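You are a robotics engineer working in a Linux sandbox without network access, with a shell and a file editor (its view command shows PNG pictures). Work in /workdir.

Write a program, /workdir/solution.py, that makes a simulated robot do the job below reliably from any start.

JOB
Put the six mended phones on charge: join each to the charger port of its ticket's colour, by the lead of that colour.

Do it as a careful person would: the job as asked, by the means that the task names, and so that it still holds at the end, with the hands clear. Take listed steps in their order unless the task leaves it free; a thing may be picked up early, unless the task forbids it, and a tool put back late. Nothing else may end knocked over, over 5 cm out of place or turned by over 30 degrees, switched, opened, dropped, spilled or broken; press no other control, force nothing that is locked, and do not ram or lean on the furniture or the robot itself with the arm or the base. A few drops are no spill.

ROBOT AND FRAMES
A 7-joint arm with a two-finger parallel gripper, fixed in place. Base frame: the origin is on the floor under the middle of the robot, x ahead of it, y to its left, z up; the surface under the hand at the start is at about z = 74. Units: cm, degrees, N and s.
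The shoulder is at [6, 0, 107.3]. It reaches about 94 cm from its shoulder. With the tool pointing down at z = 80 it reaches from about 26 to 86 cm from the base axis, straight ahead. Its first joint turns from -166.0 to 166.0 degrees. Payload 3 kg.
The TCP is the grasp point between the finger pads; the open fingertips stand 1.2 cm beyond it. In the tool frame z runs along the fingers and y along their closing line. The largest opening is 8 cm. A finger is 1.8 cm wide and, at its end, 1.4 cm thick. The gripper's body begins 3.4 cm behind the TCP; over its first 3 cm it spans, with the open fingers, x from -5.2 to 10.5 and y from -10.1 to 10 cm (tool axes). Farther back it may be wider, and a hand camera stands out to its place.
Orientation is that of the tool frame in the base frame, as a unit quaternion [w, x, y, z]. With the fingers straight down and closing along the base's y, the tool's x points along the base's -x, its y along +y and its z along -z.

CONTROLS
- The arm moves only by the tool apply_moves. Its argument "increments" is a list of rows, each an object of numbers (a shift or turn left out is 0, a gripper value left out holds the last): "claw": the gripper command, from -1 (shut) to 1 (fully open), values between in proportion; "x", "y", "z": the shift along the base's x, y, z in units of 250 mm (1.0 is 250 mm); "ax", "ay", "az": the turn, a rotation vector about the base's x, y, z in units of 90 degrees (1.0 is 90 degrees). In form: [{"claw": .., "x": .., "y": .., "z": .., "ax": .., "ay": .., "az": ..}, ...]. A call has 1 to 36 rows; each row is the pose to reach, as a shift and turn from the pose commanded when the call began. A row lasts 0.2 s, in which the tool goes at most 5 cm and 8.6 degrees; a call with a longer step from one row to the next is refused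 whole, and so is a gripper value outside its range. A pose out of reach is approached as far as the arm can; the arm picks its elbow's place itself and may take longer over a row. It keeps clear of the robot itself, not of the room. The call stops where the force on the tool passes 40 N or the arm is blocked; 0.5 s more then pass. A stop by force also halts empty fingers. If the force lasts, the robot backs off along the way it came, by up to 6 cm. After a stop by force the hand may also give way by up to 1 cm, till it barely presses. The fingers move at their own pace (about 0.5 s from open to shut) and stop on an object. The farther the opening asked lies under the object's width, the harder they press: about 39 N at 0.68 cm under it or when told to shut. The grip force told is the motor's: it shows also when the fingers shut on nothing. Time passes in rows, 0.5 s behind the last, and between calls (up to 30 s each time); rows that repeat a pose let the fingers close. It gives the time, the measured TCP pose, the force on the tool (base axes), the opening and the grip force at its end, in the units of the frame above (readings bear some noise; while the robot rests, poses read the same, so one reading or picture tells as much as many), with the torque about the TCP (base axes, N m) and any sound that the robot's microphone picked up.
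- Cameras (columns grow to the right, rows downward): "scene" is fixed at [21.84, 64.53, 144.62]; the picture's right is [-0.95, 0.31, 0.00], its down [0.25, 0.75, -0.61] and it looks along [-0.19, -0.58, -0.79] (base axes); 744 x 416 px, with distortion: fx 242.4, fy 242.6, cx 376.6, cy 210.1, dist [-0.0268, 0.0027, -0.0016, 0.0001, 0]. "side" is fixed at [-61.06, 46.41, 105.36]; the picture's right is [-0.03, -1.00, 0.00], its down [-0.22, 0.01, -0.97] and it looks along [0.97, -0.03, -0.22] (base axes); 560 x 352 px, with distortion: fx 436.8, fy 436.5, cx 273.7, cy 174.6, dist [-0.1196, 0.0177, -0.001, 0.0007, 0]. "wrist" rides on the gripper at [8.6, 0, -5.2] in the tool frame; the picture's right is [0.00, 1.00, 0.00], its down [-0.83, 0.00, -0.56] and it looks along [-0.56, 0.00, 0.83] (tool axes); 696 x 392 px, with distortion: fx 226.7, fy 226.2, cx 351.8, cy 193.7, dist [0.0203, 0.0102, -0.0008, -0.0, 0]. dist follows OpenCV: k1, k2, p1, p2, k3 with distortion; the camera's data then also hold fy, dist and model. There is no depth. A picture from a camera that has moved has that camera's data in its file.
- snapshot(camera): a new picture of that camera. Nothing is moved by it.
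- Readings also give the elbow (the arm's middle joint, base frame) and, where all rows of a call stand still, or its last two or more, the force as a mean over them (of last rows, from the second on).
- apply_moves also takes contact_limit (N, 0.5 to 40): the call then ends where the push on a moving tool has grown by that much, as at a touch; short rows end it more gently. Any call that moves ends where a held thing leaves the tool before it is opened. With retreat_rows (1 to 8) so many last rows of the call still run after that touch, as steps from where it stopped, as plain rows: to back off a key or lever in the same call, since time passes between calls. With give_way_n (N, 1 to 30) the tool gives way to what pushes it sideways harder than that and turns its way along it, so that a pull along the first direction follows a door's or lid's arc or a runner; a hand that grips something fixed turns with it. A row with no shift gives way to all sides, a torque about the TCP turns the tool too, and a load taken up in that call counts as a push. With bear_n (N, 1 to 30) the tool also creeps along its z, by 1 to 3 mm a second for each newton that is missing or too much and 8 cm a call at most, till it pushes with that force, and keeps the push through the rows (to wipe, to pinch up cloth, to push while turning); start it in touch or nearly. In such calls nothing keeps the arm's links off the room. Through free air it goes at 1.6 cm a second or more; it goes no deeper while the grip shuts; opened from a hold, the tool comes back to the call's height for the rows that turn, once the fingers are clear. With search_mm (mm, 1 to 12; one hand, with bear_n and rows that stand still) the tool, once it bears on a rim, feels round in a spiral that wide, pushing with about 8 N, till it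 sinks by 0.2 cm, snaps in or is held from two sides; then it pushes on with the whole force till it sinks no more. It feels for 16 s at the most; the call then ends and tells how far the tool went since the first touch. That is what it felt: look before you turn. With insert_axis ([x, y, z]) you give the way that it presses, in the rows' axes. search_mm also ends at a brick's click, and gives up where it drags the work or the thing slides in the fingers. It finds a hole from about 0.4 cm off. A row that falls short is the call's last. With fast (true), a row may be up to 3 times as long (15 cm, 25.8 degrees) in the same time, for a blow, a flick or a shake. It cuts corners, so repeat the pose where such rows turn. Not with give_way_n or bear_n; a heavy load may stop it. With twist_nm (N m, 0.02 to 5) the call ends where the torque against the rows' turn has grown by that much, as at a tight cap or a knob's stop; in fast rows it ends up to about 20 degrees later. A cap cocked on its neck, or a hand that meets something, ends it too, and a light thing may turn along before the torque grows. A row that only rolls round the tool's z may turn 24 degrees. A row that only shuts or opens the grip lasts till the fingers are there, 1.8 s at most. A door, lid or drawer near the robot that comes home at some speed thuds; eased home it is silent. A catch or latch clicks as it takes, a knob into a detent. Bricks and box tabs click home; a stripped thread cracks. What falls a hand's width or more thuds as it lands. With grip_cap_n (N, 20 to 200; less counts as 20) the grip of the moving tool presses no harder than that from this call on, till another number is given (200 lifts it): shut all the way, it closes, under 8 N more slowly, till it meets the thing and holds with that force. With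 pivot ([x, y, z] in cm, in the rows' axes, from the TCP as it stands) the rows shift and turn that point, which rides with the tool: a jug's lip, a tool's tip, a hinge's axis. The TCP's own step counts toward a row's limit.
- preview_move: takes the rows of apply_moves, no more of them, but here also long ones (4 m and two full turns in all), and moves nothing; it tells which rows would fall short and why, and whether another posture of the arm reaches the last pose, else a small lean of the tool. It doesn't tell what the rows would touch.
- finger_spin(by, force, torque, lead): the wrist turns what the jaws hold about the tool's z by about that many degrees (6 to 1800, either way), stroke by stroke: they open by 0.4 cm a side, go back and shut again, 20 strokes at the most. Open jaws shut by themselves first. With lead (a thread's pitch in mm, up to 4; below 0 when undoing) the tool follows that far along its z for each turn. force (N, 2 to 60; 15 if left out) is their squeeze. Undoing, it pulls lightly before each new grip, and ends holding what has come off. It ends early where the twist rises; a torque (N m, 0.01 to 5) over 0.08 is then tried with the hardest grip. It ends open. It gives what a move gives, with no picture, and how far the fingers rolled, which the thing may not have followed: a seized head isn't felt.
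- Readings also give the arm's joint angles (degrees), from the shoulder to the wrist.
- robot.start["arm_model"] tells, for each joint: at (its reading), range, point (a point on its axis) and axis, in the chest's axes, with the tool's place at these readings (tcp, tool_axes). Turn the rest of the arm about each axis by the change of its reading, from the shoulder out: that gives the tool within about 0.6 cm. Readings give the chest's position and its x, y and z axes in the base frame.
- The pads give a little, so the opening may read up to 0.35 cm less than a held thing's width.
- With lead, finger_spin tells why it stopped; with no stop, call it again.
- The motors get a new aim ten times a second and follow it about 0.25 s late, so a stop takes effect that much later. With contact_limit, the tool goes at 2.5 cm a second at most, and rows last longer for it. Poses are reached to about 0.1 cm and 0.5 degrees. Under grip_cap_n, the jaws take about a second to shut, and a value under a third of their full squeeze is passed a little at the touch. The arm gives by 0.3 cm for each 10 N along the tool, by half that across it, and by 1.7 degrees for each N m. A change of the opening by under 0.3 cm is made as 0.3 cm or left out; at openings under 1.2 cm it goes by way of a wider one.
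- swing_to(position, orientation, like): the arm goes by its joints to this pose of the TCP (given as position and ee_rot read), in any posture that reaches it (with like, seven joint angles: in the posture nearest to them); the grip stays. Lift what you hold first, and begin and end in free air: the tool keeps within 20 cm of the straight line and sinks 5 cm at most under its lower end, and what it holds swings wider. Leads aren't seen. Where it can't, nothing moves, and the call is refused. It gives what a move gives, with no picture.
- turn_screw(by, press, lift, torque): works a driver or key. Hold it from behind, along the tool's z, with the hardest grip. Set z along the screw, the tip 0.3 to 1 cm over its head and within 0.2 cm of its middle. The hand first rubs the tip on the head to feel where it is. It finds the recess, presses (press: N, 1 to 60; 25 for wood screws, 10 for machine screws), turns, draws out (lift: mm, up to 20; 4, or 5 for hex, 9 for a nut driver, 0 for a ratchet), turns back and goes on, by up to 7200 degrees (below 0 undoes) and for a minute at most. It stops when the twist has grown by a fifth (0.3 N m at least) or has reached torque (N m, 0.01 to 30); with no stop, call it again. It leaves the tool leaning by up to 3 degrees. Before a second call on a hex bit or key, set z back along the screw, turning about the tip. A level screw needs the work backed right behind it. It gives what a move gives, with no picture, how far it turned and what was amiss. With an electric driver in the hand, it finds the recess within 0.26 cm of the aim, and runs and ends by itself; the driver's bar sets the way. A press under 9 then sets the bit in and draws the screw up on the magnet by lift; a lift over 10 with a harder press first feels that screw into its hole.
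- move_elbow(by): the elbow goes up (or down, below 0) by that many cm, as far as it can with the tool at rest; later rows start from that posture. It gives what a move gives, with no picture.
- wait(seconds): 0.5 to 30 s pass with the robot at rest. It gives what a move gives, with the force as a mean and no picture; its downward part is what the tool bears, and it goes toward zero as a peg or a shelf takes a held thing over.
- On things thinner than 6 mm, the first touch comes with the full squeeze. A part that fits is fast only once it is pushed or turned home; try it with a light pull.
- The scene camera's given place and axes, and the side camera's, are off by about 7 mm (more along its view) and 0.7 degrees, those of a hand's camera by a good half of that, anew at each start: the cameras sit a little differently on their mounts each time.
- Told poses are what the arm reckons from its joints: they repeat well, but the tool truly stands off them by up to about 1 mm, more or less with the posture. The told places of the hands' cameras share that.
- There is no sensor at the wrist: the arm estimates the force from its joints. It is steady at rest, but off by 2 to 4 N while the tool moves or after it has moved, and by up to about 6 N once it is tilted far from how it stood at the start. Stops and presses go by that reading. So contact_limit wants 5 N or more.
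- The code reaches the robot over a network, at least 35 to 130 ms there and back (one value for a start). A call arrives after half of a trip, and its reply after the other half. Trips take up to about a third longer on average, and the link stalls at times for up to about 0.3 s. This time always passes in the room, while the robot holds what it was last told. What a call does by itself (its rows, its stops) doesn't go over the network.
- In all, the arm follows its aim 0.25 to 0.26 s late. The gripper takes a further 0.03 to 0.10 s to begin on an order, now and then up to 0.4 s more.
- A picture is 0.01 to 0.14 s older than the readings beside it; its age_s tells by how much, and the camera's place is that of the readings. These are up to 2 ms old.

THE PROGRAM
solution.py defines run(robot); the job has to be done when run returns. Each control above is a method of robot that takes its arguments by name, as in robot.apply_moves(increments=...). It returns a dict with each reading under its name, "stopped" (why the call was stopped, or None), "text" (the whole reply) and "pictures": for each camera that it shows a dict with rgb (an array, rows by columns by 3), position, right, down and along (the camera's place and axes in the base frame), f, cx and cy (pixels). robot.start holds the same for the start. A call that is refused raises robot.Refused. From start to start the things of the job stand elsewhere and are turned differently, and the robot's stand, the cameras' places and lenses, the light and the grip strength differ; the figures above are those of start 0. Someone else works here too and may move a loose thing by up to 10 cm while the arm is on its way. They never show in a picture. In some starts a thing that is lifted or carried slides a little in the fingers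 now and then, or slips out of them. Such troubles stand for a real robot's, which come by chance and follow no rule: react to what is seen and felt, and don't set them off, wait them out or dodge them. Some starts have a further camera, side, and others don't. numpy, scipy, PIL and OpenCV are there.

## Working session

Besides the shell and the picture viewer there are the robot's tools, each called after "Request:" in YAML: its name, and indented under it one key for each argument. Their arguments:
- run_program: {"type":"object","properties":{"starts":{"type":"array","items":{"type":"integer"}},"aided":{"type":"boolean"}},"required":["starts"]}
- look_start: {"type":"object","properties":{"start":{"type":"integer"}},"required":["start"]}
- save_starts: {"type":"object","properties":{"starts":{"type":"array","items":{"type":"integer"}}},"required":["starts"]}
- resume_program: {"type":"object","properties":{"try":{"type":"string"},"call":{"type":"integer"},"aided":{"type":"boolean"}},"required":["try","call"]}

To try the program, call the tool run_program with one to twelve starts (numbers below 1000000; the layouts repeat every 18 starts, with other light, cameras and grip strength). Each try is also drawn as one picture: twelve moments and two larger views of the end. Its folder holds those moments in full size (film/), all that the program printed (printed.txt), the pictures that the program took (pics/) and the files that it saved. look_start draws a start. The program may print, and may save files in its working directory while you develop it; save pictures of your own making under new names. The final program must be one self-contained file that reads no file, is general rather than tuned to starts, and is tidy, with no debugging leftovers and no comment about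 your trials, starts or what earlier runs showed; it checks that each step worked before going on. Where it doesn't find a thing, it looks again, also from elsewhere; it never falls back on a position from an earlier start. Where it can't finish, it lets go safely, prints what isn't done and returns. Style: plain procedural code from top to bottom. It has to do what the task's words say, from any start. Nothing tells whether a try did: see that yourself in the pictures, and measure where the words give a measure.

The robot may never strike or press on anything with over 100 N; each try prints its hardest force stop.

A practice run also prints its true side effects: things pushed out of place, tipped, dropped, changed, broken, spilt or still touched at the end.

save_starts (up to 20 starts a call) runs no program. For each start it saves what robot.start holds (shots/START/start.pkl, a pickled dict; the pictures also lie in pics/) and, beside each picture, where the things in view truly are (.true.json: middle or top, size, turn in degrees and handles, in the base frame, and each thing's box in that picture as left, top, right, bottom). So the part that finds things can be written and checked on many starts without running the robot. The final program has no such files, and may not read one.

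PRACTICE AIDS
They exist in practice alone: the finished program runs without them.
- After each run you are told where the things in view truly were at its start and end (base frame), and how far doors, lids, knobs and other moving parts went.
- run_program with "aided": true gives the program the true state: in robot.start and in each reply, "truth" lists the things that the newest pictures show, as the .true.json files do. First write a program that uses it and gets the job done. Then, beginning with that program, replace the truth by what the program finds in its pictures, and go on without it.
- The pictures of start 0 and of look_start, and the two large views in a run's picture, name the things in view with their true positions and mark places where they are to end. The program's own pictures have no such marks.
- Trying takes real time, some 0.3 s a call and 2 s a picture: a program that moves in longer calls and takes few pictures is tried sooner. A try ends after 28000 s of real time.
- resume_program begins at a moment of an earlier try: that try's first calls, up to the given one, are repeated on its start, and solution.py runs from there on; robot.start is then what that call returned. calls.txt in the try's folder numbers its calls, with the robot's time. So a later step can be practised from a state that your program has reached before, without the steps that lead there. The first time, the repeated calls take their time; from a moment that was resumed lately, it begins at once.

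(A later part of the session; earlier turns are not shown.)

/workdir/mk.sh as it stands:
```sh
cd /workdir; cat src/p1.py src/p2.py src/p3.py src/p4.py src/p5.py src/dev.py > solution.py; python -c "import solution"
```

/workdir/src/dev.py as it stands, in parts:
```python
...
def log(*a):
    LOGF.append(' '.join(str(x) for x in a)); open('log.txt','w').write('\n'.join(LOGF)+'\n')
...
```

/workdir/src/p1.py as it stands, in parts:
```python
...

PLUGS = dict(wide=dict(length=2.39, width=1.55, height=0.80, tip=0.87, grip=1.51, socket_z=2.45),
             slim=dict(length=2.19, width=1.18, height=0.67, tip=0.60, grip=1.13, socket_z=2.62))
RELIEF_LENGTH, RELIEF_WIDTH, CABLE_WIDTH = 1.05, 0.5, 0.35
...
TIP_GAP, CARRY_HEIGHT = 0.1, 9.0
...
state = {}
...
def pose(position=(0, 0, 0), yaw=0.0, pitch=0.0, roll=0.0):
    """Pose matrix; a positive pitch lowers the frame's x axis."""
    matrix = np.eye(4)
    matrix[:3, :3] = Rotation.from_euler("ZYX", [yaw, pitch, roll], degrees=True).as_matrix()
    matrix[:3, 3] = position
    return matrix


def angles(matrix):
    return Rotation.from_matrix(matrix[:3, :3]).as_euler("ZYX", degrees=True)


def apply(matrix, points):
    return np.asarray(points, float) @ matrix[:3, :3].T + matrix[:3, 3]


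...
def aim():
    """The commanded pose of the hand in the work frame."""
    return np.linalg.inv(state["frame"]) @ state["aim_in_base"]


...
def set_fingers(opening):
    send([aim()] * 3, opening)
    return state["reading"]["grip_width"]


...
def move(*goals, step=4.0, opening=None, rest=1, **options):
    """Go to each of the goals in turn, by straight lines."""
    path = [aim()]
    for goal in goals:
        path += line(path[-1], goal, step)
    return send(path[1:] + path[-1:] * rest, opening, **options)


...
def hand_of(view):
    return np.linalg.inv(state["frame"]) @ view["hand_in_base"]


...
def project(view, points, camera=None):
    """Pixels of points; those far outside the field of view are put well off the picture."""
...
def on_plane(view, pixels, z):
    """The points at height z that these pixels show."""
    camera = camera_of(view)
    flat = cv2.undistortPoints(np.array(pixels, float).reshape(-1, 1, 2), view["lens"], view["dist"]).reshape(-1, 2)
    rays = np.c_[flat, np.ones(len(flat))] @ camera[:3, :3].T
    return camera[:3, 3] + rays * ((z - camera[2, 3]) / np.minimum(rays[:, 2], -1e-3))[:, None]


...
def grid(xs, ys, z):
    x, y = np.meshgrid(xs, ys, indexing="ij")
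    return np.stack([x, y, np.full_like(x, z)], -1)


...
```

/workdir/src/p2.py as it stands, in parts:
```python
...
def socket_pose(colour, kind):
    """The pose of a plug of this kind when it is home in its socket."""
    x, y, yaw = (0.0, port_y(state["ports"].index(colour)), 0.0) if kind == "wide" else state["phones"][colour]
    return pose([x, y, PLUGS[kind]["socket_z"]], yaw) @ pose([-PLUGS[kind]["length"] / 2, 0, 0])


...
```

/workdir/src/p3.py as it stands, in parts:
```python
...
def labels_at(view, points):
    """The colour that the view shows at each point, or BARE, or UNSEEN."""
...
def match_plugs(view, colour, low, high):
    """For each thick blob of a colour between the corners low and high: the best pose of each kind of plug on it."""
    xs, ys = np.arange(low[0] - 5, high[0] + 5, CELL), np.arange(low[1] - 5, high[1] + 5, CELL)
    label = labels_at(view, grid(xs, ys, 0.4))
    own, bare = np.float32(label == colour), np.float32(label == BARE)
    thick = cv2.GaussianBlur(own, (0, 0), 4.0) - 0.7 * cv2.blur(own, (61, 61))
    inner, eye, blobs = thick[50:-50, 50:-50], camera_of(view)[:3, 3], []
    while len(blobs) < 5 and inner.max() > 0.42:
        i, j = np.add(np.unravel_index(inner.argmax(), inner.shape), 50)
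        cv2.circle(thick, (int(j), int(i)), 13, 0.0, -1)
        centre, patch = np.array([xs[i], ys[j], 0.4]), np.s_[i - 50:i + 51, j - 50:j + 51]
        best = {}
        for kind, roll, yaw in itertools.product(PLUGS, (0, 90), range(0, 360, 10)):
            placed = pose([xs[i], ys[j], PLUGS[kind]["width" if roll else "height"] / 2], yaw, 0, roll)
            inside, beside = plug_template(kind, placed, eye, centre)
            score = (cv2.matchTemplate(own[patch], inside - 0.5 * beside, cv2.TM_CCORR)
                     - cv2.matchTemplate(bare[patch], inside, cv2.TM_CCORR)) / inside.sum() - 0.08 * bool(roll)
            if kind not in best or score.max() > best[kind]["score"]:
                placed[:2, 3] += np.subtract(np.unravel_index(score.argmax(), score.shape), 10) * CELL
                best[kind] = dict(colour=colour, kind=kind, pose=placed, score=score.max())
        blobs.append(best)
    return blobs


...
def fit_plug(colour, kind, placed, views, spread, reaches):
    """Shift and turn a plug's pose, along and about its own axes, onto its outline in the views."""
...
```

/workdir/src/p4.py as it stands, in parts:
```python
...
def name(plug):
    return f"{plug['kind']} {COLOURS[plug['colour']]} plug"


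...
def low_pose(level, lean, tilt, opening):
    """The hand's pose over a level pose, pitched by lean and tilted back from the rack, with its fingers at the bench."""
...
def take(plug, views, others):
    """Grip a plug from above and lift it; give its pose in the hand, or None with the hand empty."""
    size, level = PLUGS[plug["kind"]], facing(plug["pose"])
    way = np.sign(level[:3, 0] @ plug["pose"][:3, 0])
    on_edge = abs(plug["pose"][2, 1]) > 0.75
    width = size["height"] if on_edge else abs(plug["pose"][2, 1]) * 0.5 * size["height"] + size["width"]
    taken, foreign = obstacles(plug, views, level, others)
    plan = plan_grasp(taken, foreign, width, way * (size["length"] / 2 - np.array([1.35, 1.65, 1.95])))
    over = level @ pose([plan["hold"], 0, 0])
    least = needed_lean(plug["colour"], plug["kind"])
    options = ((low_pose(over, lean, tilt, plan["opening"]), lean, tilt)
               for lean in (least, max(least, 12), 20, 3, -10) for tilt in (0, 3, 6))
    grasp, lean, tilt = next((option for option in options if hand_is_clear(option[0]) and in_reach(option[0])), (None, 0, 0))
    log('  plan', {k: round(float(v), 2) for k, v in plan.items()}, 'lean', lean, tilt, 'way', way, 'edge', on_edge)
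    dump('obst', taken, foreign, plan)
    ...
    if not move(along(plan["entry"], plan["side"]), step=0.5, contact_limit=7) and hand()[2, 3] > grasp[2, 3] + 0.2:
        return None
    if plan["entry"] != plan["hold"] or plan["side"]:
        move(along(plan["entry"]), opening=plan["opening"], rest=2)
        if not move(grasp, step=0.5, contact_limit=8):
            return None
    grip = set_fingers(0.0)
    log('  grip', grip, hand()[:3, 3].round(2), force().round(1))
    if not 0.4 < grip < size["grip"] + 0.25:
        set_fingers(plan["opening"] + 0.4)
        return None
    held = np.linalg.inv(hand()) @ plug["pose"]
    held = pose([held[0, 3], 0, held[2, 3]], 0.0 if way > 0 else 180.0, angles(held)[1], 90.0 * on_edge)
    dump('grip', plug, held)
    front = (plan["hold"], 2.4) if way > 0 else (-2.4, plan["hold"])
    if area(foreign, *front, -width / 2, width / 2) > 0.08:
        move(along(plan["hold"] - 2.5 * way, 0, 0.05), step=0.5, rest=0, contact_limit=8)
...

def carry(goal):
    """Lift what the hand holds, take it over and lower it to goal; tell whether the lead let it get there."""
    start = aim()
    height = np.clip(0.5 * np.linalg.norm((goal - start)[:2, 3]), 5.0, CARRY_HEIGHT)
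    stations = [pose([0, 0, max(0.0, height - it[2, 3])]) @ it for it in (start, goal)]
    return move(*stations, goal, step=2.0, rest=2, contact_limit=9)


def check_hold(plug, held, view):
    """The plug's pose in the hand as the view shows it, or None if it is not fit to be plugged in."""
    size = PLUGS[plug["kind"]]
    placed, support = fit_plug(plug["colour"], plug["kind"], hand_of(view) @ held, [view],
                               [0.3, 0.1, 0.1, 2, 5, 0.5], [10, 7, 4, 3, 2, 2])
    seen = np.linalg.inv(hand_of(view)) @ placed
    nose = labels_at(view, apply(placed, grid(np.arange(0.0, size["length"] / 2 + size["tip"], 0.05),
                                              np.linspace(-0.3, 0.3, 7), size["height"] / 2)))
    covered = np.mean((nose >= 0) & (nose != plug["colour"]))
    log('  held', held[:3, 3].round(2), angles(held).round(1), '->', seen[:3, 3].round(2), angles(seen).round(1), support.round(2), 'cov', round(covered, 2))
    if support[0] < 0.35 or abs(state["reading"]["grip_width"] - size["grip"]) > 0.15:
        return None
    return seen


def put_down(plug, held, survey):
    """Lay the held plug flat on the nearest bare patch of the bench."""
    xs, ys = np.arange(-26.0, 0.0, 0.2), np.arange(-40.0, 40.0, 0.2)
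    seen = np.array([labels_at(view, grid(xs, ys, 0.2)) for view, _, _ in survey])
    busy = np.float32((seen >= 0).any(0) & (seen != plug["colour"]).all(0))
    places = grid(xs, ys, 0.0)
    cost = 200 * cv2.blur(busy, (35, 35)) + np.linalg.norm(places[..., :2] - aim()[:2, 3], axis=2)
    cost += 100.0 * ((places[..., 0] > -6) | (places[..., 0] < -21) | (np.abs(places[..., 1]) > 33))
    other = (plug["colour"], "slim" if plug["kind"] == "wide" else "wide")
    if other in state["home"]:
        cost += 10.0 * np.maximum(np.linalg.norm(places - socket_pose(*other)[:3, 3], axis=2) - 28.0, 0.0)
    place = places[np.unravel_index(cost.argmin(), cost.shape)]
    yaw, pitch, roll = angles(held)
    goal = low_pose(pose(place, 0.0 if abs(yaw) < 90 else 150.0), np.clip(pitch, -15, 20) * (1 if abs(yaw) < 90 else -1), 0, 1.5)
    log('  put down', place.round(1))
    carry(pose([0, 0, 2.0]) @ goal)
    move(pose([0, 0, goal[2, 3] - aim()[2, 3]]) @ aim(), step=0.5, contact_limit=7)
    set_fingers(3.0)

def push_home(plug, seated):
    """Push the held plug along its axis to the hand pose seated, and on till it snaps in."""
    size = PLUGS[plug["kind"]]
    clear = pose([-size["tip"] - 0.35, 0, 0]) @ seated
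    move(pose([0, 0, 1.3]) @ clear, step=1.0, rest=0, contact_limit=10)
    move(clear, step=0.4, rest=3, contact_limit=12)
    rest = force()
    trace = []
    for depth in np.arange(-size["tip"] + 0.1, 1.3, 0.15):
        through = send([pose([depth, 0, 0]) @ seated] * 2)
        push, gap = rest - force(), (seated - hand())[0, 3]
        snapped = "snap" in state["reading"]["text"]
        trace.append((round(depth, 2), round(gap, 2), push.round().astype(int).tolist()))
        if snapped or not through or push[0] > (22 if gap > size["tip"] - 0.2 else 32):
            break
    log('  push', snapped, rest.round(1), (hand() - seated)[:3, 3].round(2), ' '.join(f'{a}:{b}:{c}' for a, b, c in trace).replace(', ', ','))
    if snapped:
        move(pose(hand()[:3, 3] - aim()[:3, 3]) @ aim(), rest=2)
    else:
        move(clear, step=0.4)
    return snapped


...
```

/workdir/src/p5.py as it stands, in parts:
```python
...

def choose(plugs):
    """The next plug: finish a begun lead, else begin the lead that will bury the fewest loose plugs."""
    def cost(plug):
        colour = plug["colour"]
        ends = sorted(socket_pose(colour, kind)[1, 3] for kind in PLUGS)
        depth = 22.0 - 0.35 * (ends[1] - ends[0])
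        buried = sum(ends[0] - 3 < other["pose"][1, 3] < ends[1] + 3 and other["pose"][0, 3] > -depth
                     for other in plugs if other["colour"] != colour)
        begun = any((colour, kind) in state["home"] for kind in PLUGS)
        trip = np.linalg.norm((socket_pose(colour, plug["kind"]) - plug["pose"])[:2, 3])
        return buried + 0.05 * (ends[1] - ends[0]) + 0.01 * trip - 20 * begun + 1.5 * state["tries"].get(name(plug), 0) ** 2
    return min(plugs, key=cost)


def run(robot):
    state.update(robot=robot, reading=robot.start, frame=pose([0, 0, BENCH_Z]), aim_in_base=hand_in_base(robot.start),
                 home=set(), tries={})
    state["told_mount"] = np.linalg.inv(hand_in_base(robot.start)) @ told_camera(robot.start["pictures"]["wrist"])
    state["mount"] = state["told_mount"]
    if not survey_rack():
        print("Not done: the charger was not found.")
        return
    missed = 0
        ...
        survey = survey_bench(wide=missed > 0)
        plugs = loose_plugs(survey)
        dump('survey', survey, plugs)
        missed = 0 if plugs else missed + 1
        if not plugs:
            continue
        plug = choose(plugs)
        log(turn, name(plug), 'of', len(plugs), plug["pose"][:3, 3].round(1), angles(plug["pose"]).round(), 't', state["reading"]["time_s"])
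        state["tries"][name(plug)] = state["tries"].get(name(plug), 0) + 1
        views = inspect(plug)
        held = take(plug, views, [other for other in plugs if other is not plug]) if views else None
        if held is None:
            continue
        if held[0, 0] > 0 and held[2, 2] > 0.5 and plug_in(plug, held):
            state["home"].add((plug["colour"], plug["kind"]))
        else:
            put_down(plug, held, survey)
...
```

```bash
cd /workdir && cut -c1-330 runs/007_start14/log.txt | head -120
```

```text
support [0.91 0.93 0.93 0.94 0.91] [-8.42  0.1   6.33] [ 23.6  -23.63  32.16  15.02 -32.22 -14.98] [w7] [w8] [w9]
0 wide purple plug of 12 [-8.1 20.1  0.4] [-10.   0.   0.] t 26.2 [w10] [w11]
  inspect [-7.98 20.13  0.41] [-9. -0.  5.] [0.93 0.9 ] 0.87
  plan {'cost': 0.0, 'hold': -0.16, 'opening': 2.49, 'entry': -0.16, 'gap': 2.49, 'side': 0.0} lean 3 0 way 1.0 edge False
  grip 1.52 [-8.19 20.15  0.14] [0.2 1.4 0.5] [w12]
  held [0.22 0.   0.26] [0.  2.7 0. ] -> [0.16 0.03 0.25] [-0.1  3.4 -0. ] [0.68] cov 0.0
  socket [ 0.01 -0.   -0.01] [0.84]
  push True [ 1.4  0.3 -0.4] [-0.03  0.02 -0.02] -0.77:0.89:[4,-2,2] -0.62:0.8:[5,-1,2] -0.47:0.72:[8,-2,2] -0.32:0.7:[10,-1,1] -0.17:0.56:[14,-1,0] -0.02:0.49:[17,-1,-1] 0.13:0.3:[15,0,-1] 0.28:0.03:[11,-1,-1] [w13] [w14] [w15]
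1 slim purple plug of 11 [-5.5 12.6  0.6] [40.  0. 90.] t 86.6 [w16] [w17]
  inspect [-5.42 12.67  0.58] [41.  0. 94.] [0.92 0.95] 0.62
  plan {'cost': 0.0, 'hold': -0.26, 'opening': 1.57, 'entry': -0.26, 'gap': 1.57, 'side': 0.0} lean 3 3 way 1.0 edge True
  grip 0.62 [-5.67 12.46  0.28] [-0.9  1.2  0.1]
  put down [-6.  12.6  0. ] [w18] [w19] [w20]
2 slim purple plug of 11 [-5.6 12.2  0.6] [30.  0. 90.] t 123.6 [w21] [w22]
  inspect [-5.45 12.31  0.56] [34. -0. 91.] [0.92 0.95] 0.6
  plan {'cost': 0.0, 'hold': -0.26, 'opening': 1.57, 'entry': -0.26, 'gap': 1.57, 'side': 0.0} lean 3 3 way 1.0 edge True
  grip 0.62 [-5.7  12.13  0.33] [0.8 0.4 1.6]
  put down [-6.  12.2  0. ] [w23] [w24] [w25]
3 slim purple plug of 11 [-5.6 11.8  0.6] [30.  0. 90.] t 159.7 [w26] [w27]
  inspect [-5.42 11.98  0.5 ] [33. -1. 91.] [0.95 0.95] 0.62
  plan {'cost': 0.0, 'hold': -0.26, 'opening': 1.57, 'entry': -0.26, 'gap': 1.57, 'side': 0.0} lean 3 3 way 1.0 edge True
  grip 0.62 [-5.7  11.7   0.28] [-0.7 -0.2 -0.5]
  put down [-6.  11.8  0. ] [w28] [w29] [w30]
4 slim purple plug of 11 [-5.5 11.4  0.6] [30.  0. 90.] t 195.7 [w31] [w32]
  inspect [-5.48 11.47  0.56] [34. -0. 91.] [0.92 0.95] 0.6
  plan {'cost': 0.0, 'hold': -0.26, 'opening': 1.57, 'entry': -0.26, 'gap': 1.57, 'side': 0.0} lean 3 3 way 1.0 edge True
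  grip 0.62 [-5.71 11.27  0.23] [ 0.5 -1.5  0.5]
  put down [-6.  11.4  0. ] [w33] [w34] [w35]
5 slim red plug of 11 [-10.9  26.7   0.3] [0. 0. 0.] t 231.5 [w36] [w37]
  inspect [-10.81  26.7    0.34] [-4. -0.  2.] [0.92 0.92] 0.79
  plan {'cost': 0.0, 'hold': -0.26, 'opening': 2.09, 'entry': -0.26, 'gap': 2.09, 'side': 0.0} lean 3 0 way 1.0 edge False
  grip 1.16 [-11.07  26.72   0.07] [-0.3  0.8  0.2] [w38]
  held [0.27 0.   0.25] [0. 3. 0.] -> [0.28 0.03 0.25] [ 0.1  3.6 -0. ] [0.65] cov 0.0
  socket [0.03 0.03 0.  ] [1.]
  push True [-0.7  0.3 -0.3] [-0.05  0.06  0.  ] -0.5:0.53:[2,0,-1] -0.35:0.44:[4,1,-2] -0.2:0.37:[5,1,-1] -0.05:0.24:[8,2,-2] 0.1:0.18:[9,2,-2] 0.25:0.05:[10,1,-1] [w39] [w40] [w41]
6 wide red plug of 10 [-10.4  31.9   0.4] [0. 0. 0.] t 277.6 [w42] [w43]
  inspect [-10.32  31.99   0.37] [ 3.  0. -1.] [0.91 0.85] 0.83
  plan {'cost': 0.0, 'hold': -0.16, 'opening': 2.46, 'entry': -0.16, 'gap': 2.46, 'side': 0.0} lean 3 0 way 1.0 edge False
  grip 1.52 [-10.52  32.02   0.19] [-1.7 -0.3 -0. ] [w44]
  held [0.21 0.   0.17] [0.  2.9 0. ] -> [0.2  0.02 0.19] [-0.2  2.7 -0. ] [0.73] cov 0.0
  socket [0.01 0.02 0.01] [0.84]
  push True [-0.2 -0.8  0.1] [-0.1  -0.01 -0.07] -0.77:0.83:[2,-1,1] -0.62:0.69:[4,0,0] -0.47:0.63:[7,2,-2] -0.32:0.51:[9,3,-2] -0.17:0.44:[12,1,-3] -0.02:0.39:[13,1,-3] 0.13:0.1:[11,0,-1] [w45] [w46] [w47]
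7 wide yellow plug of 9 [-8.5  5.9  0.4] [-10.   0.   0.] t 334.4 [w48] [w49]
  inspect [-8.42  5.96  0.4 ] [-7.  0.  1.] [0.91 0.89] 0.85
  plan {'cost': 2.13, 'hold': -0.16, 'opening': 2.11, 'entry': 3.25, 'gap': 0.0, 'side': 0.0} lean 3 0 way 1.0 edge False
  grip 1.52 [-8.55  5.97  0.2 ] [ 0.5  0.4 -0.6] [w50]
  held [0.13 0.   0.19] [0.  3.2 0. ] -> [0.16 0.03 0.2 ] [ 0.1  2.5 -0. ] [0.71] cov 0.0
  socket [0.   0.02 0.01] [0.67]
  push True [-1.7  1.  -1.2] [ 0.03  0.01 -0.04] -0.77:0.85:[0,1,2] -0.62:0.77:[2,1,2] -0.47:0.7:[5,1,1] -0.32:0.61:[7,1,1] -0.17:0.54:[10,2,0] -0.02:0.47:[14,3,-1] 0.13:0.47:[15,4,-2] 0.28:0.22:[14,4,-2] 0.43:-0.03:[13,3,-1] [w51] [w52] [w53]
8 slim yellow plug of 8 [-4.8 -1.5  0.3] [0. 0. 0.] t 385.8 [w54] [w55]
  inspect [-4.81 -1.38  0.38] [ 4. -1.  4.] [0.92 0.9 ] 0.78
  plan {'cost': 0.0, 'hold': -0.26, 'opening': 2.1, 'entry': -0.26, 'gap': 2.1, 'side': 0.0} lean 18 0 way 1.0 edge False
  grip 1.13 [-5.1  -1.38  0.42] [-0.2 -0.1  0. ] [w56]
  held [ 0.27  0.   -0.13] [ 0.  16.8  0. ] -> [ 0.29  0.03 -0.15] [-0.4 17.  -0.1] [0.57] cov 0.0
  socket [-0.02 -0.   -0.01] [0.25]
  push True [-0.8 -0.3  0.2] [0.12 0.06 0.06] -0.5:0.63:[1,-1,1] -0.35:0.41:[1,-1,1] -0.2:0.39:[3,-1,1] -0.05:0.19:[5,-1,1] 0.1:0.18:[6,0,1] 0.25:0.05:[8,1,1] 0.4:-0.12:[8,1,1] [w57] [w58] [w59]
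9 wide green plug of 7 [ -8.8 -18.9   0.4] [-10.   0.   0.] t 447.0 [w60] [w61]
  inspect [ -8.68 -18.84   0.36] [-7. -2.  0.] [0.91 0.91] 0.84
  plan {'cost': 0.0, 'hold': -0.16, 'opening': 2.45, 'entry': -0.16, 'gap': 2.45, 'side': 0.0} lean 3 0 way 1.0 edge False
  grip 1.52 [ -8.85 -18.78   0.12] [-0.4 -0.4  0.1] [w62]
  held [0.18 0.   0.23] [0.  0.9 0. ] -> [0.22 0.02 0.27] [-0.6  3.  -0. ] [0.6] cov 0.0
  socket [-0.02 -0.02 -0.02] [0.66]
  push True [-0.2  0.9 -1.1] [ 0.08  0.03 -0.02] -0.77:0.79:[0,1,2] -0.62:0.68:[4,1,2] -0.47:0.57:[5,0,1] -0.32:0.52:[8,2,0] -0.17:0.48:[11,2,-1] -0.02:0.34:[11,1,-1] 0.13:0.17:[12,2,-1] 0.28:0.11:[14,2,-2] 0.43:-0.08:[12,2,-1] [w63] [w64] [w65]
10 slim green plug of 6 [ -8.9 -24.    0.3] [-50.   0.   0.] t 502.8 [w66] [w67]
  inspect [ -8.83 -23.95   0.38] [-47.   0.  -1.] [0.84 0.92] 0.75
  plan {'cost': 0.0, 'hold': -0.26, 'opening': 2.09, 'entry': -0.26, 'gap': 2.09, 'side': 0.0} lean 3 0 way 1.0 edge False
  grip 1.13 [ -8.98 -23.78   0.19] [-1.1  0.9  0.5] [w68]
  held [0.23 0.   0.17] [0.  3.5 0. ] -> [0.3  0.03 0.14] [0.3 2.7 0. ] [0.56] cov 0.0
  socket [ 0.04 -0.03  0.  ] [0.96]
  push True [-0.1  0.7 -0.2] [-0.01  0.05  0.03] -0.5:0.6:[1,0,1] -0.35:0.48:[3,0,0] -0.2:0.38:[5,0,-1] -0.05:0.29:[9,1,-2] 0.1:0.22:[9,1,-2] 0.25:0.01:[9,2,-1] [w69] [w70] [w71]
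11 wide blue plug of 5 [-10.7  -6.1   0.4] [0. 0. 0.] t 564.3 [w72] [w73]
  inspect [-10.69  -5.97   0.42] [ 6. -2.  4.] [0.92 0.91] 0.81
  plan {'cost': 0.59, 'hold': -0.75, 'opening': 2.48, 'entry': -1.25, 'gap': 2.48, 'side': 0.0} lean 3 0 way 1.0 edge False
  grip 1.52 [-11.45  -6.05   0.16] [-2.3 -0.4 -0.4] [w74]
  held [0.77 0.   0.22] [0.  0.8 0. ] -> [0.84 0.03 0.21] [-0.3  2.   0. ] [0.7] cov 0.0
  socket [0.01 0.01 0.  ] [0.76]
  push True [-0.3 -0.  -0.3] [0.02 0.03 0.06] -0.77:0.81:[1,0,1] -0.62:0.76:[3,0,0] -0.47:0.63:[5,0,-2] -0.32:0.6:[8,0,-2] -0.17:0.47:[11,1,-4] -0.02:0.36:[13,0,-5] 0.13:0.15:[11,0,-4] 0.28:-0.02:[10,0,-2] [w75] [w76] [w77]
12 slim blue plug of 4 [ -7.7 -13.    0.3] [-20.   0.   0.] t 613.7 [w78] [w79]
  inspect [ -7.62 -13.04   0.29] [-19.  -0.  -2.] [0.92 0.92] 0.81
  plan {'cost': 0.0, 'hold': -0.26, 'opening': 2.09, 'entry': -0.26, 'gap': 2.09, 'side': 0.0} lean 3 0 way 1.0 edge False
  grip 1.13 [ -7.92 -12.99   0.14] [ 1.1 -0.2 -0.3] [w80]
  held [0.31 0.   0.13] [0.  3.1 0. ] -> [0.44 0.02 0.11] [-0.4  1.4 -0. ] [0.75] cov 0.0
  socket [ 0.01  0.02 -0.  ] [0.98]
  push True [-1.7  1.  -0.1] [ 0.18 -0.01 -0.01] -0.5:0.53:[0,1,0] -0.35:0.39:[1,1,-1] -0.2:0.27:[3,1,-1] -0.05:0.21:[4,1,-1] 0.1:0.08:[6,1,-1] 0.25:-0.03:[8,1,-1] 0.4:-0.18:[6,1,-1] [w81] [w82] [w83]
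13 slim orange plug of 3 [ -7.9 -35.8   0.3] [-30.   0.   0.] t 667.5 [w84] [w85]
  inspect [ -7.82 -35.71   0.28] [-25.  -1.   5.] [0.92 0.9 ] 0.76
  plan {'cost': 0.0, 'hold': -0.26, 'opening': 2.11, 'entry': -0.26, 'gap': 2.11, 'side': 0.0} lean 3 0 way 1.0 edge False
  grip 1.13 [ -8.05 -35.59   0.21] [-0.  -0.1  0.6] [w86]
  held [0.26 0.   0.05] [0.  1.3 0. ] -> [0.36 0.03 0.06] [-0.1  2.2 -0. ] [0.75] cov 0.0
  socket [ 0.02  0.01 -0.  ] [1.]
  push True [ 0.1 -0.1  0. ] [ 0.05  0.01 -0.05] -0.5:0.48:[0,0,1] -0.35:0.42:[2,0,1] -0.2:0.29:[3,1,2] -0.05:0.23:[6,0,1] 0.1:0.14:[8,0,1] 0.25:-0.05:[9,0,1] [w87] [w88] [w89]
14 wide orange plug of 2 [ -5.6 -30.9   0.4] [-40.   0.   0.] t 714.6 [w90] [w91]
  inspect [ -5.54 -30.85   0.4 ] [-41.  -1.   1.] [0.91 0.89] 0.86
  plan {'cost': 0.93, 'hold': -0.16, 'opening': 2.86, 'entry': 0.0, 'gap': 2.86, 'side': -0.15} lean 3 0 way 1.0 edge False
  grip 1.52 [ -5.7  -30.77   0.17] [-0.  -0.3 -0.8]
  STOP stopped in row 16: the force on the tool changed by as much as was asked; the commanded pose now lies on the row's line, as far along as the tool got [-6.09 -5.78  8.99] [-5.37  4.65  3.52] [-1.3 -1.4 -0.9]
  put down [ -6.  -13.8   0. ] [w92] [w93] [w94]
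15 wide orange plug of 2 [ -7.2 -15.1   0.4] [-10.   0.   0.] t 765.8 [w95] [w96]
  inspect [ -7.28 -15.16   0.66] [-5.  1. 30.] [0.93 0.92] 0.78
  plan {'cost': 0.27, 'hold': -0.16, 'opening': 2.65, 'entry': 1.25, 'gap': 2.65, 'side': 0.0} lean 3 0 way 1.0 edge False
  grip 1.66 [ -7.38 -15.09   0.19] [ 0.3 -1.1  0.1] [w97]
  held [0.14 0.   0.46] [0.  4.4 0. ] -> [0.24 0.04 0.5 ] [0.1 4.4 0. ] [0.39] cov 0.0
  socket [ 0.02 -0.01 -0.  ] [0.76]
  STOP stopped in row 5: the force on the tool changed by as much as was asked; the commanded pose now lies on the row's line, as far along as the tool got [-2.72  4.6   2.55] [-2.6   4.61  1.93] [-1.3  0.1 -0.9]
  push False [-1.3  0.1 -0.9] [ 0.06  0.04 -0.17] -0.77:0.72:[0,0,-1] -0.62:0.62:[0,1,1] -0.47:0.62:[6,0,0] -0.32:0.62:[9,1,-1] -0.17:0.62:[15,3,-3] -0.02:0.62:[18,4,-3] 0.13:0.59:[23,3,-4] 0.28:0.56:[27,5,-5] 0.43:0.5:[29,3,-4] 0.58:-0.04:[18,4,-2] 0.73:-0.04:[24,5,-3] 0.88:-0.03:[27,5,-4] 1.03:-0.06:[32,7,-5] [w98]
  held [0.24 0.04 0.5 ] [0.1 4.4 0. ] -> [0.38 0.31 0.45] [1.2 2.6 0.1] [0.35] cov 0.0
  put down [-16.  -5.   0.] [w99] [w100] [w101]
16 wide orange plug of 2 [-16.6  -4.1   0.4] [0. 0. 0.] t 842.2 [w102] [w103]
  inspect [-16.67  -3.94   0.86] [ 3.  7. 31.] [0.91 0.91] 0.81
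  plan {'cost': 0.06, 'hold': -0.16, 'opening': 2.65, 'entry': -0.16, 'gap': 2.65, 'side': 0.0} lean 3 0 way 1.0 edge False
  grip 1.66 [-16.88  -3.95   0.1 ] [-1.6  0.1 -0.2] [w104]
  held [0.25 0.   0.74] [0.  9.7 0. ] -> [0.39 0.06 0.76] [1.3 8.7 0.2] [0.31] cov 0.0
  put down [-16.2  -4.8   0. ] [w105] [w106] [w107]
17 wide orange plug of 2 [-16.1  -4.1   0.4] [0. 0. 0.] t 890.3 [w108] [w109]
  inspect [-16.11  -4.05   0.59] [2. 7. 0.] [0.92 0.88] 0.87
  plan {'cost': 0.06, 'hold': -0.16, 'opening': 2.45, 'entry': -0.16, 'gap': 2.45, 'side': 0.0} lean 3 0 way 1.0 edge False
  grip 1.52 [-16.27  -4.05   0.12] [ 0.2 -0.7  0.1] [w110]
  held [0.19 0.   0.46] [ 0.  10.3  0. ] -> [0.14 0.04 0.48] [ 0.5 10.9  0.1] [0.61] cov 0.0
  socket [0.02 0.01 0.  ] [0.69]
  push True [-0.5  0.2  0.6] [-0.14  0.04 -0.03] -0.77:0.87:[0,0,1] -0.62:0.75:[3,1,0] -0.47:0.7:[6,1,0] -0.32:0.61:[9,1,-1] -0.17:0.54:[12,1,-2] -0.02:0.45:[14,2,-3] 0.13:0.14:[9,2,-1] [w111] [w112] [w113]
```

View /workdir/runs/007_start14/film.png

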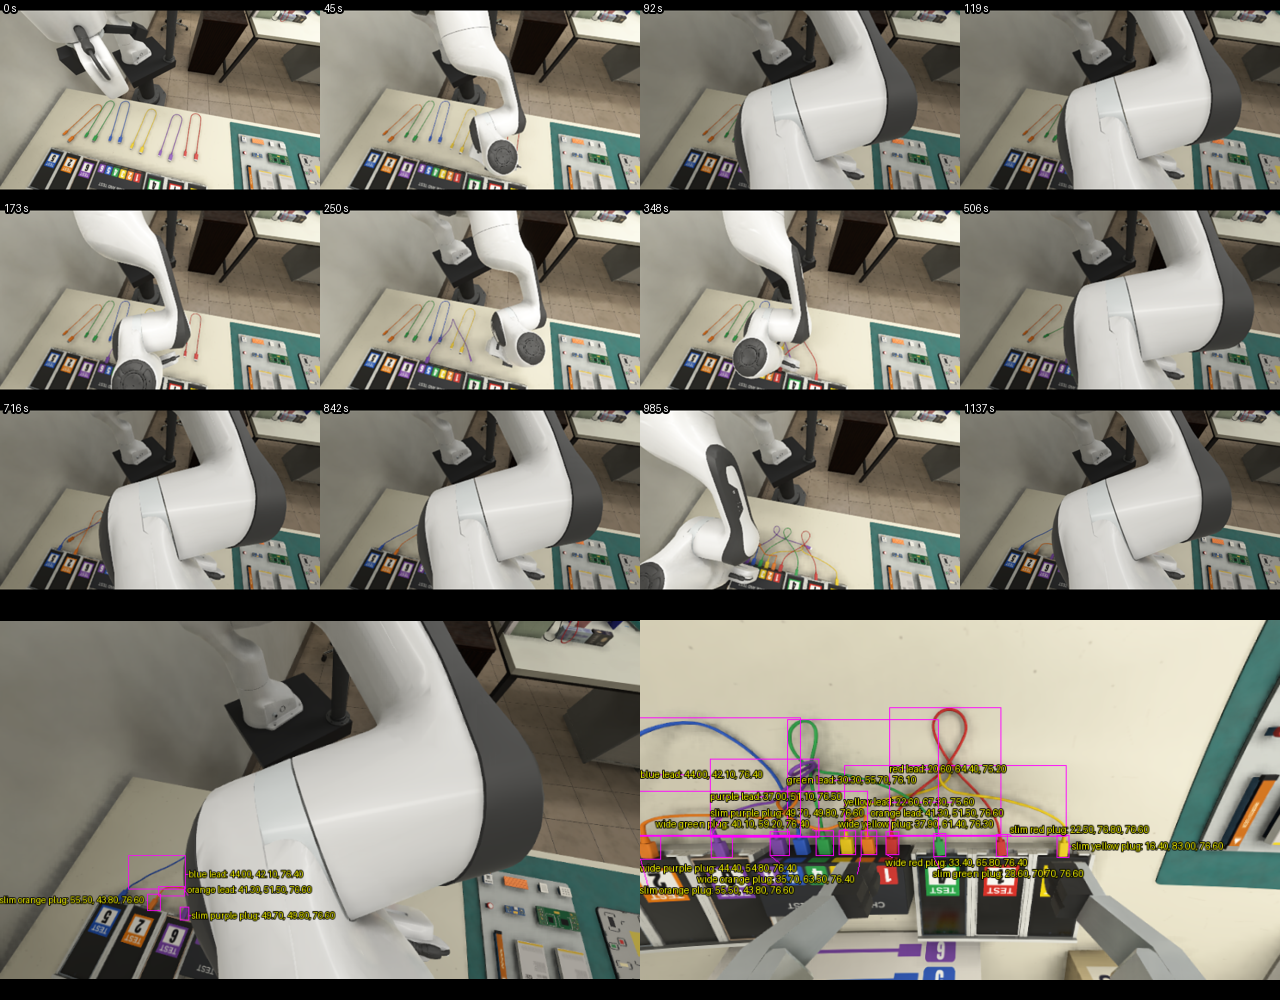

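```bash
cd /workdir && tail -n +121 runs/007_start14/log.txt | cut -c1-260; cat > ms.py <<'E'
import sys,glob,cv2,numpy as np
run=sys.argv[1]; fs=sorted(glob.glob(f'runs/{run}/s[0-9]*.png'))
idx=[int(a) for a in sys.argv[2:]] or range(len(fs))
ims=[]
for i in idx:
    im=cv2.imread(fs[i])[30:]; 
    if len(idx)>8: im=cv2.resize(im,None,fx=0.56,fy=0.56,interpolation=cv2.INTER_AREA)
    else: im=cv2.resize(im,None,fx=0.85,fy=0.85,interpolation=cv2.INTER_AREA)
    cv2.putText(im,f'{i} {fs[i][-8:-4]}',(3,14),0,0.5,(255,0,255),1); ims.append(im)
nc=3 if len(idx)>8 else 2
while len(ims)%nc: ims.append(ims[0]*0)
cv2.imwrite('v/a.png',np.vstack([np.hstack(ims[i:i+nc]) for i in range(0,len(ims),nc)]))
E
python ms.py 007_start14 0 1 5 7 8 9 10 11 12 13 14 15 16 18 19 20 21 22 23 24
```

```text
18 slim purple plug of 1 [-0.7 -8.1  0.3] [0. 0. 0.] t 939.5 [w114] [w115]
  inspect [-0.88 -7.97  0.92] [-2. 21. -3.] [0.39 0.28] 0.55 [w116] [w117]
  inspect [-0.83 -8.01  0.89] [-2. 18. -6.] [0.42 0.28] 0.54 [w118] [w119]
  inspect [-0.65 -8.02  0.84] [-4.  4. -4.] [0.26 0.31] 0.54 [w120] [w121] [w122]
19 slim purple plug of 1 [-0.7 -8.5  0.3] [-10.   0.   0.] t 969.2 [w123] [w124]
  inspect [-1.   -8.05  0.76] [-2. 18. -4.] [0.39 0.19] 0.53 [w125] [w126]
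  inspect [-0.69 -8.04  0.83] [-1. 12. -3.] [0.28 0.29] 0.52 [w127] [w128]
  inspect [-0.74 -8.02  0.8 ] [-2. 15. -4.] [0.28 0.34] 0.55 [w129] [w130] [w131]
20 slim purple plug of 1 [-0.6 -8.5  0.3] [-10.   0.   0.] t 999.0 [w132] [w133]
  inspect [-0.83 -8.08  0.79] [-3. 17. -3.] [0.38 0.34] 0.54
  plan {'cost': 5.54, 'hold': -0.85, 'opening': 2.5, 'entry': -3.0, 'gap': 2.5, 'side': 0.0} lean 3 3 way 1.0 edge False
  STOP stopped in row 4: the force on the tool changed by as much as was asked; the commanded pose now lies on the row's line, as far along as the tool got [-3.23 -7.97  0.21] [-1.69 -8.04  0.2 ] [-0.6  0.3 -1.6] [w134] [w135] [w136]
21 slim purple plug of 1 [-0.5 -8.1  0.3] [0. 0. 0.] t 1022.1 [w137] [w138]
  inspect [-0.84 -7.96  0.95] [-1. 18.  5.] [0.39 0.32] 0.54
  plan {'cost': 5.01, 'hold': -0.85, 'opening': 2.11, 'entry': -3.0, 'gap': 2.11, 'side': 0.15} lean 3 3 way 1.0 edge False
  STOP stopped in row 4: the force on the tool changed by as much as was asked; the commanded pose now lies on the row's line, as far along as the tool got [-3.12 -7.92  0.19] [-1.7  -7.94  0.2 ] [ 0.2 -0.5 -1.1] [w139] [w140] [w141]
22 slim purple plug of 1 [-0.4 -8.2  0.3] [0. 0. 0.] t 1044.5 [w142] [w143]
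  inspect [-0.79 -7.94  1.06] [-3. 10. -5.] [0.24 0.27] 0.53 [w144] [w145]
  inspect [-0.65 -8.01  0.91] [-5.  8. -3.] [0.25 0.31] 0.52 [w146] [w147]
  inspect [-0.68 -8.07  0.82] [-4.  7. -1.] [0.26 0.33] 0.54 [w148] [w149] [w150]
23 slim purple plug of 1 [-12.   18.3   0.3] [70.  0.  0.] t 1074.3 [w151] [w152]
  inspect [-11.94  18.38   0.31] [78.  2. -1.] [0.47 0.62] 0.48
  plan {'cost': 2.65, 'hold': -0.26, 'opening': 1.73, 'entry': 4.0, 'gap': 1.73, 'side': 0.0} lean 3 0 way 1.0 edge False
  grip 1.13 [-12.06  18.08   0.14] [ 0.7  0.9 -0.1] [w153]
  held [0.32 0.   0.16] [0.  4.9 0. ] -> [0.39 0.02 0.14] [0.2 1.8 0. ] [0.71] cov 0.0
  socket [ 0.02 -0.03 -0.  ] [0.98]
  push True [-0.2  0.4  0.7] [ 0.19  0.01 -0.02] -0.5:0.59:[0,0,2] -0.35:0.4:[2,0,1] -0.2:0.28:[4,1,1] -0.05:0.22:[6,0,0] 0.1:0.16:[8,1,-1] 0.25:-0.03:[8,1,-2] 0.4:-0.19:[9,1,-1]
```

View /workdir/v/a.png

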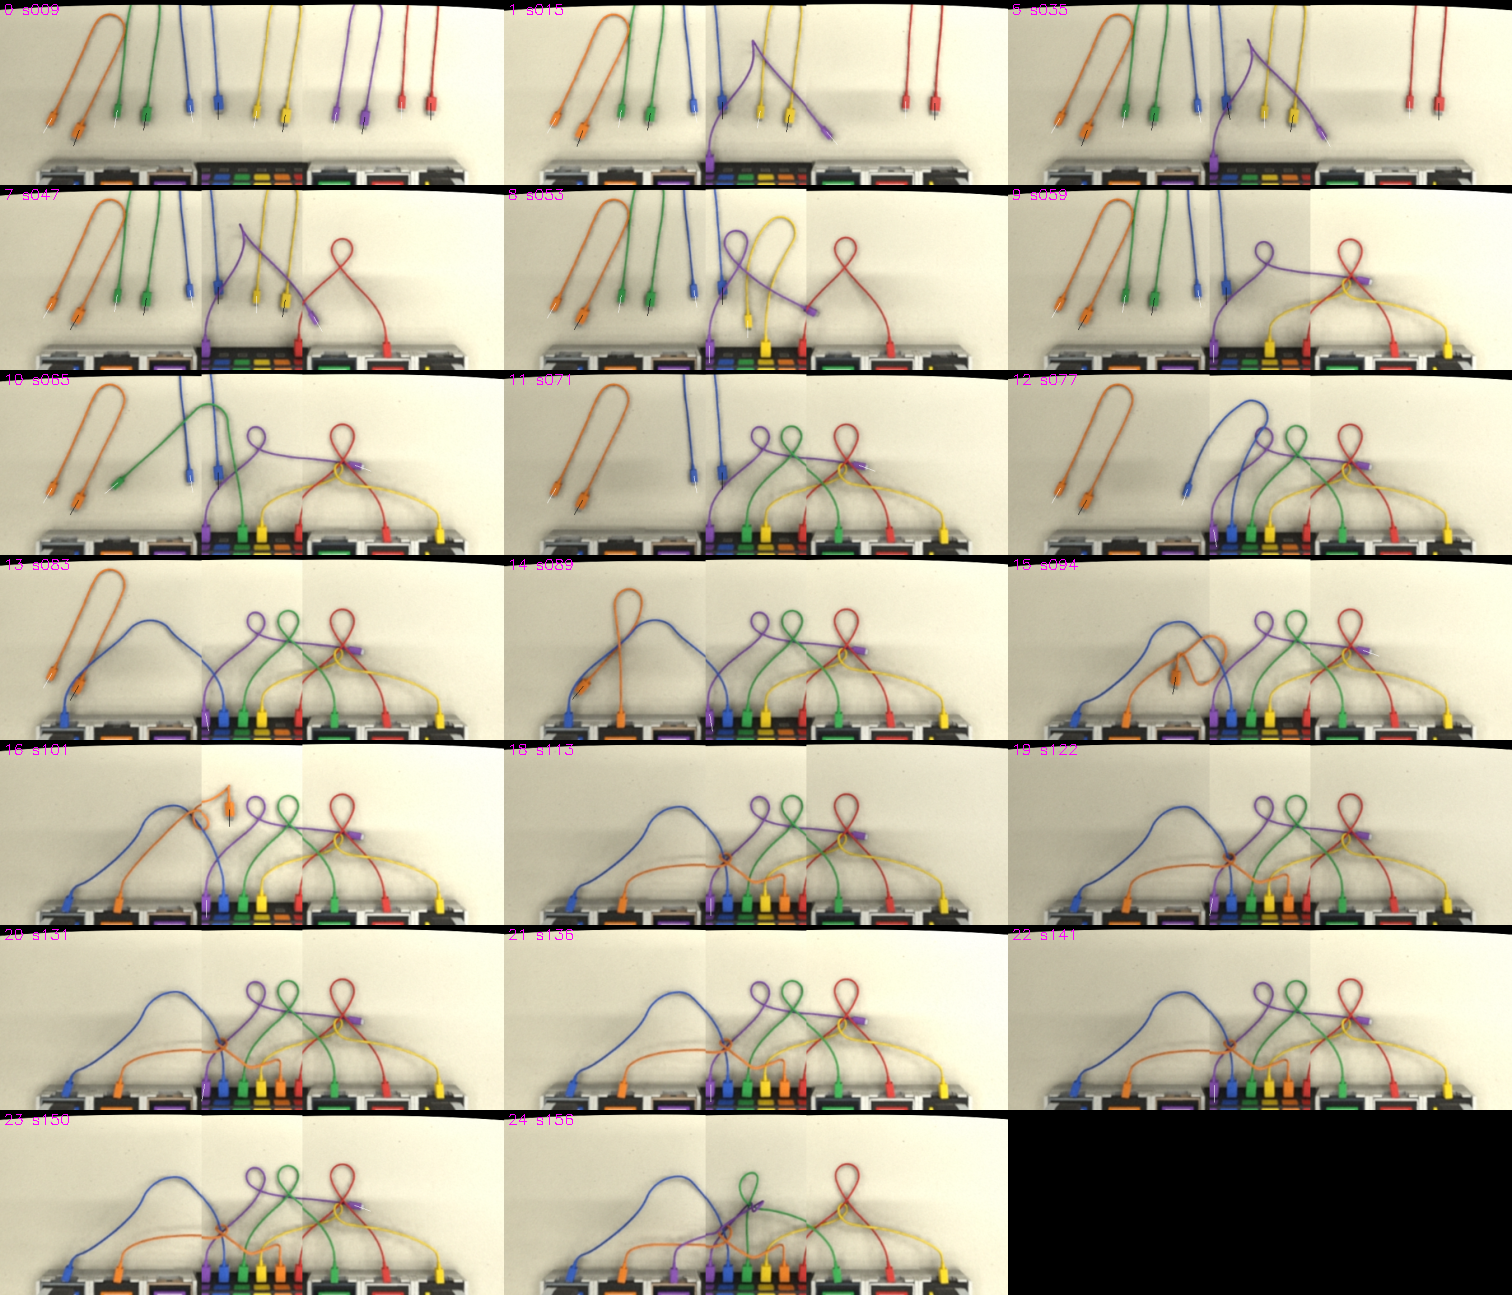

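```bash
cd /workdir && python - <<'E'
s=open('src/p3.py').read()
s=s.replace('''    while len(blobs) < 5''','''    for kind in PLUGS:
        if (colour, kind) in state["home"]:
            x, y, _ = on_plane(view, project(view, socket_pose(colour, kind)[:3, 3]), 0.4)[0]
            thick[np.hypot((xs - x)[:, None] / 1.5, ys - y) < 1.4] = 0.0
    while len(blobs) < 5''')
open('src/p3.py','w').write(s)

s=open('src/p4.py').read()
a=s.index('def carry('); b=s.index('def push_home')
s=s[:a]+'''def carry(goal):
    """Lift what the hand holds, take it over and lower it to goal; tell whether the lead let it get there."""
    for top, limit in ((CARRY_HEIGHT, 9), (6.0, 12), (4.5, 15)):
        start = aim()
        height = np.clip(0.5 * np.linalg.norm((goal - start)[:2, 3]), 4.5, top)
        stations = [pose([0, 0, max(0.0, height - it[2, 3])]) @ it for it in (start, goal)]
        if move(*stations, goal, step=2.0, rest=2, contact_limit=limit):
            return True
        if state["reading"]["grip_width"] < 0.2:
            break
    return False


def check_hold(plug, held, view):
    """The plug's pose in the hand as the view shows it, or None if it is not fit to be plugged in."""
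    size = PLUGS[plug["kind"]]
    placed, support = fit_plug(plug["colour"], plug["kind"], hand_of(view) @ held, [view],
                               [0.3, 0.1, 0.1, 2, 5, 5], [10, 7, 4, 3, 2, 2])
    seen = np.linalg.inv(hand_of(view)) @ placed
    nose = labels_at(view, apply(placed, grid(np.arange(0.0, size["length"] / 2 + size["tip"], 0.05),
                                              np.linspace(-0.3, 0.3, 7), size["height"] / 2)))
    covered = np.mean((nose >= 0) & (nose != plug["colour"]))
    log('  held', held[:3, 3].round(2), angles(held).round(1), '->', seen[:3, 3].round(2), angles(seen).round(1), support.round(2), 'cov', round(covered, 2), state["reading"]["grip_width"])
    if support[0] < 0.35 or abs(state["reading"]["grip_width"] - size["grip"]) > 0.1 or abs(angles(seen)[2]) > 12:
        return None
    return seen


def put_down(plug, held, survey):
    """Lay the held plug on a bare patch of the bench, towards its socket and where it has not lain yet."""
    xs, ys = np.arange(-26.0, 0.0, 0.2), np.arange(-40.0, 40.0, 0.2)
    seen = np.array([labels_at(view, grid(xs, ys, 0.2)) for view, _, _ in survey])
    busy = np.float32((seen >= 0).any(0) & (seen != plug["colour"]).all(0))
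    places = grid(xs, ys, 0.0)

    def distance(matrix):
        return np.linalg.norm(places[..., :2] - matrix[:2, 3], axis=2)

    cost = 200 * cv2.blur(busy, (35, 35)) + 0.5 * distance(aim())
    cost += 0.6 * distance(pose([-9, 0, 0]) @ socket_pose(plug["colour"], plug["kind"]))
    cost += 100.0 * ((places[..., 0] > -7) | (places[..., 0] < -21) | (np.abs(places[..., 1]) > 33))
    for earlier in state["tries"][name(plug)]:
        cost += 3.0 * np.maximum(9.0 - distance(earlier), 0.0)
    other = (plug["colour"], "slim" if plug["kind"] == "wide" else "wide")
    if other in state["home"]:
        cost += 10.0 * np.maximum(distance(socket_pose(*other)) - 27.0, 0.0)
    place = places[np.unravel_index(cost.argmin(), cost.shape)]
    way = np.sign(held[0, 0])
    goal = low_pose(pose(place, 0.0 if way > 0 else 150.0), np.clip(way * angles(held)[1], -15, 20), 0, 1.5)
    log('  put down', place.round(1))
    carry(pose([0, 0, 2.0]) @ goal)
    move(pose([0, 0, goal[2, 3] + 0.3 - aim()[2, 3]]) @ aim(), step=0.5, contact_limit=7)
    set_fingers(3.5)


'''+s[b:]
s=s.replace('''    if not 0.4 < grip < size["grip"] + 0.25:''','''    if not 0.4 < grip < size["grip"] + 0.28:''')
s=s.replace('''    width = size["height"] if on_edge else abs(plug["pose"][2, 1]) * 0.5 * size["height"] + size["width"]
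''','''    width = abs(plug["pose"][2, 2]) * size["width"] + abs(plug["pose"][2, 1]) * size["height"]
''')
s=s.replace('''grip=1.51''','grip=1.52')
open('src/p4.py','w').write(s)
s=open('src/p1.py').read().replace('grip=1.51','grip=1.52').replace('grip=1.13','grip=1.14'); open('src/p1.py','w').write(s)

s=open('src/p5.py').read()
a=s.index('def choose('); b=s.index('def run(')
s=s[:a]+'''def burial(upper, plugs):
    """How badly the lead of colour upper, once joined, would lie over these loose plugs of another lead."""
    right, left = sorted(socket_pose(upper, kind)[1, 3] for kind in PLUGS)
    middle, depth = (right + left) / 2, 21.0 - 0.2 * (left - right)
    arc = np.float32([[9, right], [-6, right], [-depth, middle - 2], [-depth, middle + 2], [-6, left], [9, left]])
    inside = np.array([cv2.pointPolygonTest(arc, tuple(map(float, plug["pose"][:2, 3])), True) for plug in plugs])
    chance = 1.0 / (1.0 + np.exp(-inside / 1.5))
    span = abs(socket_pose(plugs[0]["colour"], "wide") - socket_pose(plugs[0]["colour"], "slim"))[1, 3]
    return (0.5 + (span / 22) ** 2) * (2 * np.ptp(chance) + 0.7 * chance.min()) + 0.5 * np.exp(-inside ** 2 / 5).sum()


def choose(plugs):
    """The next plug: finish a begun lead, else begin the order of leads that buries the fewest loose plugs."""
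    leads = {plug["colour"]: [other for other in plugs if other["colour"] == plug["colour"]] for plug in plugs}
    harm = {(upper, lower): burial(upper, leads[lower]) for upper, lower in itertools.permutations(leads, 2)}
    orders = {order: sum(harm[pair] for pair in itertools.combinations(order, 2))
              for order in itertools.permutations(leads)}

    def cost(plug):
        colour, y, goal = plug["colour"], plug["pose"][1, 3], socket_pose(plug["colour"], plug["kind"])[1, 3]
        crossing = sum(np.clip((other["pose"][1, 3] - goal) * np.sign(y - other["pose"][1, 3]), 0, 10)
                       for other in leads[colour] if other is not plug)
        begun = any((colour, kind) in state["home"] for kind in PLUGS)
        failures = len(state["tries"].get(name(plug), []))
        best_order = min(total for order, total in orders.items() if order[0] == colour)
        return 10 * best_order + 0.1 * crossing + 0.01 * abs(goal - y) - 200 * begun + (300 * failures if failures > 3 else 0)

    return min(plugs, key=cost)


'''+s[b:]
s=s.replace('''state["tries"][name(plug)] = state["tries"].get(name(plug), 0) + 1''','''state["tries"].setdefault(name(plug), []).append(plug["pose"])''')
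open('src/p5.py','w').write(s)
E
sh mk.sh
```

```text
(no output)
```

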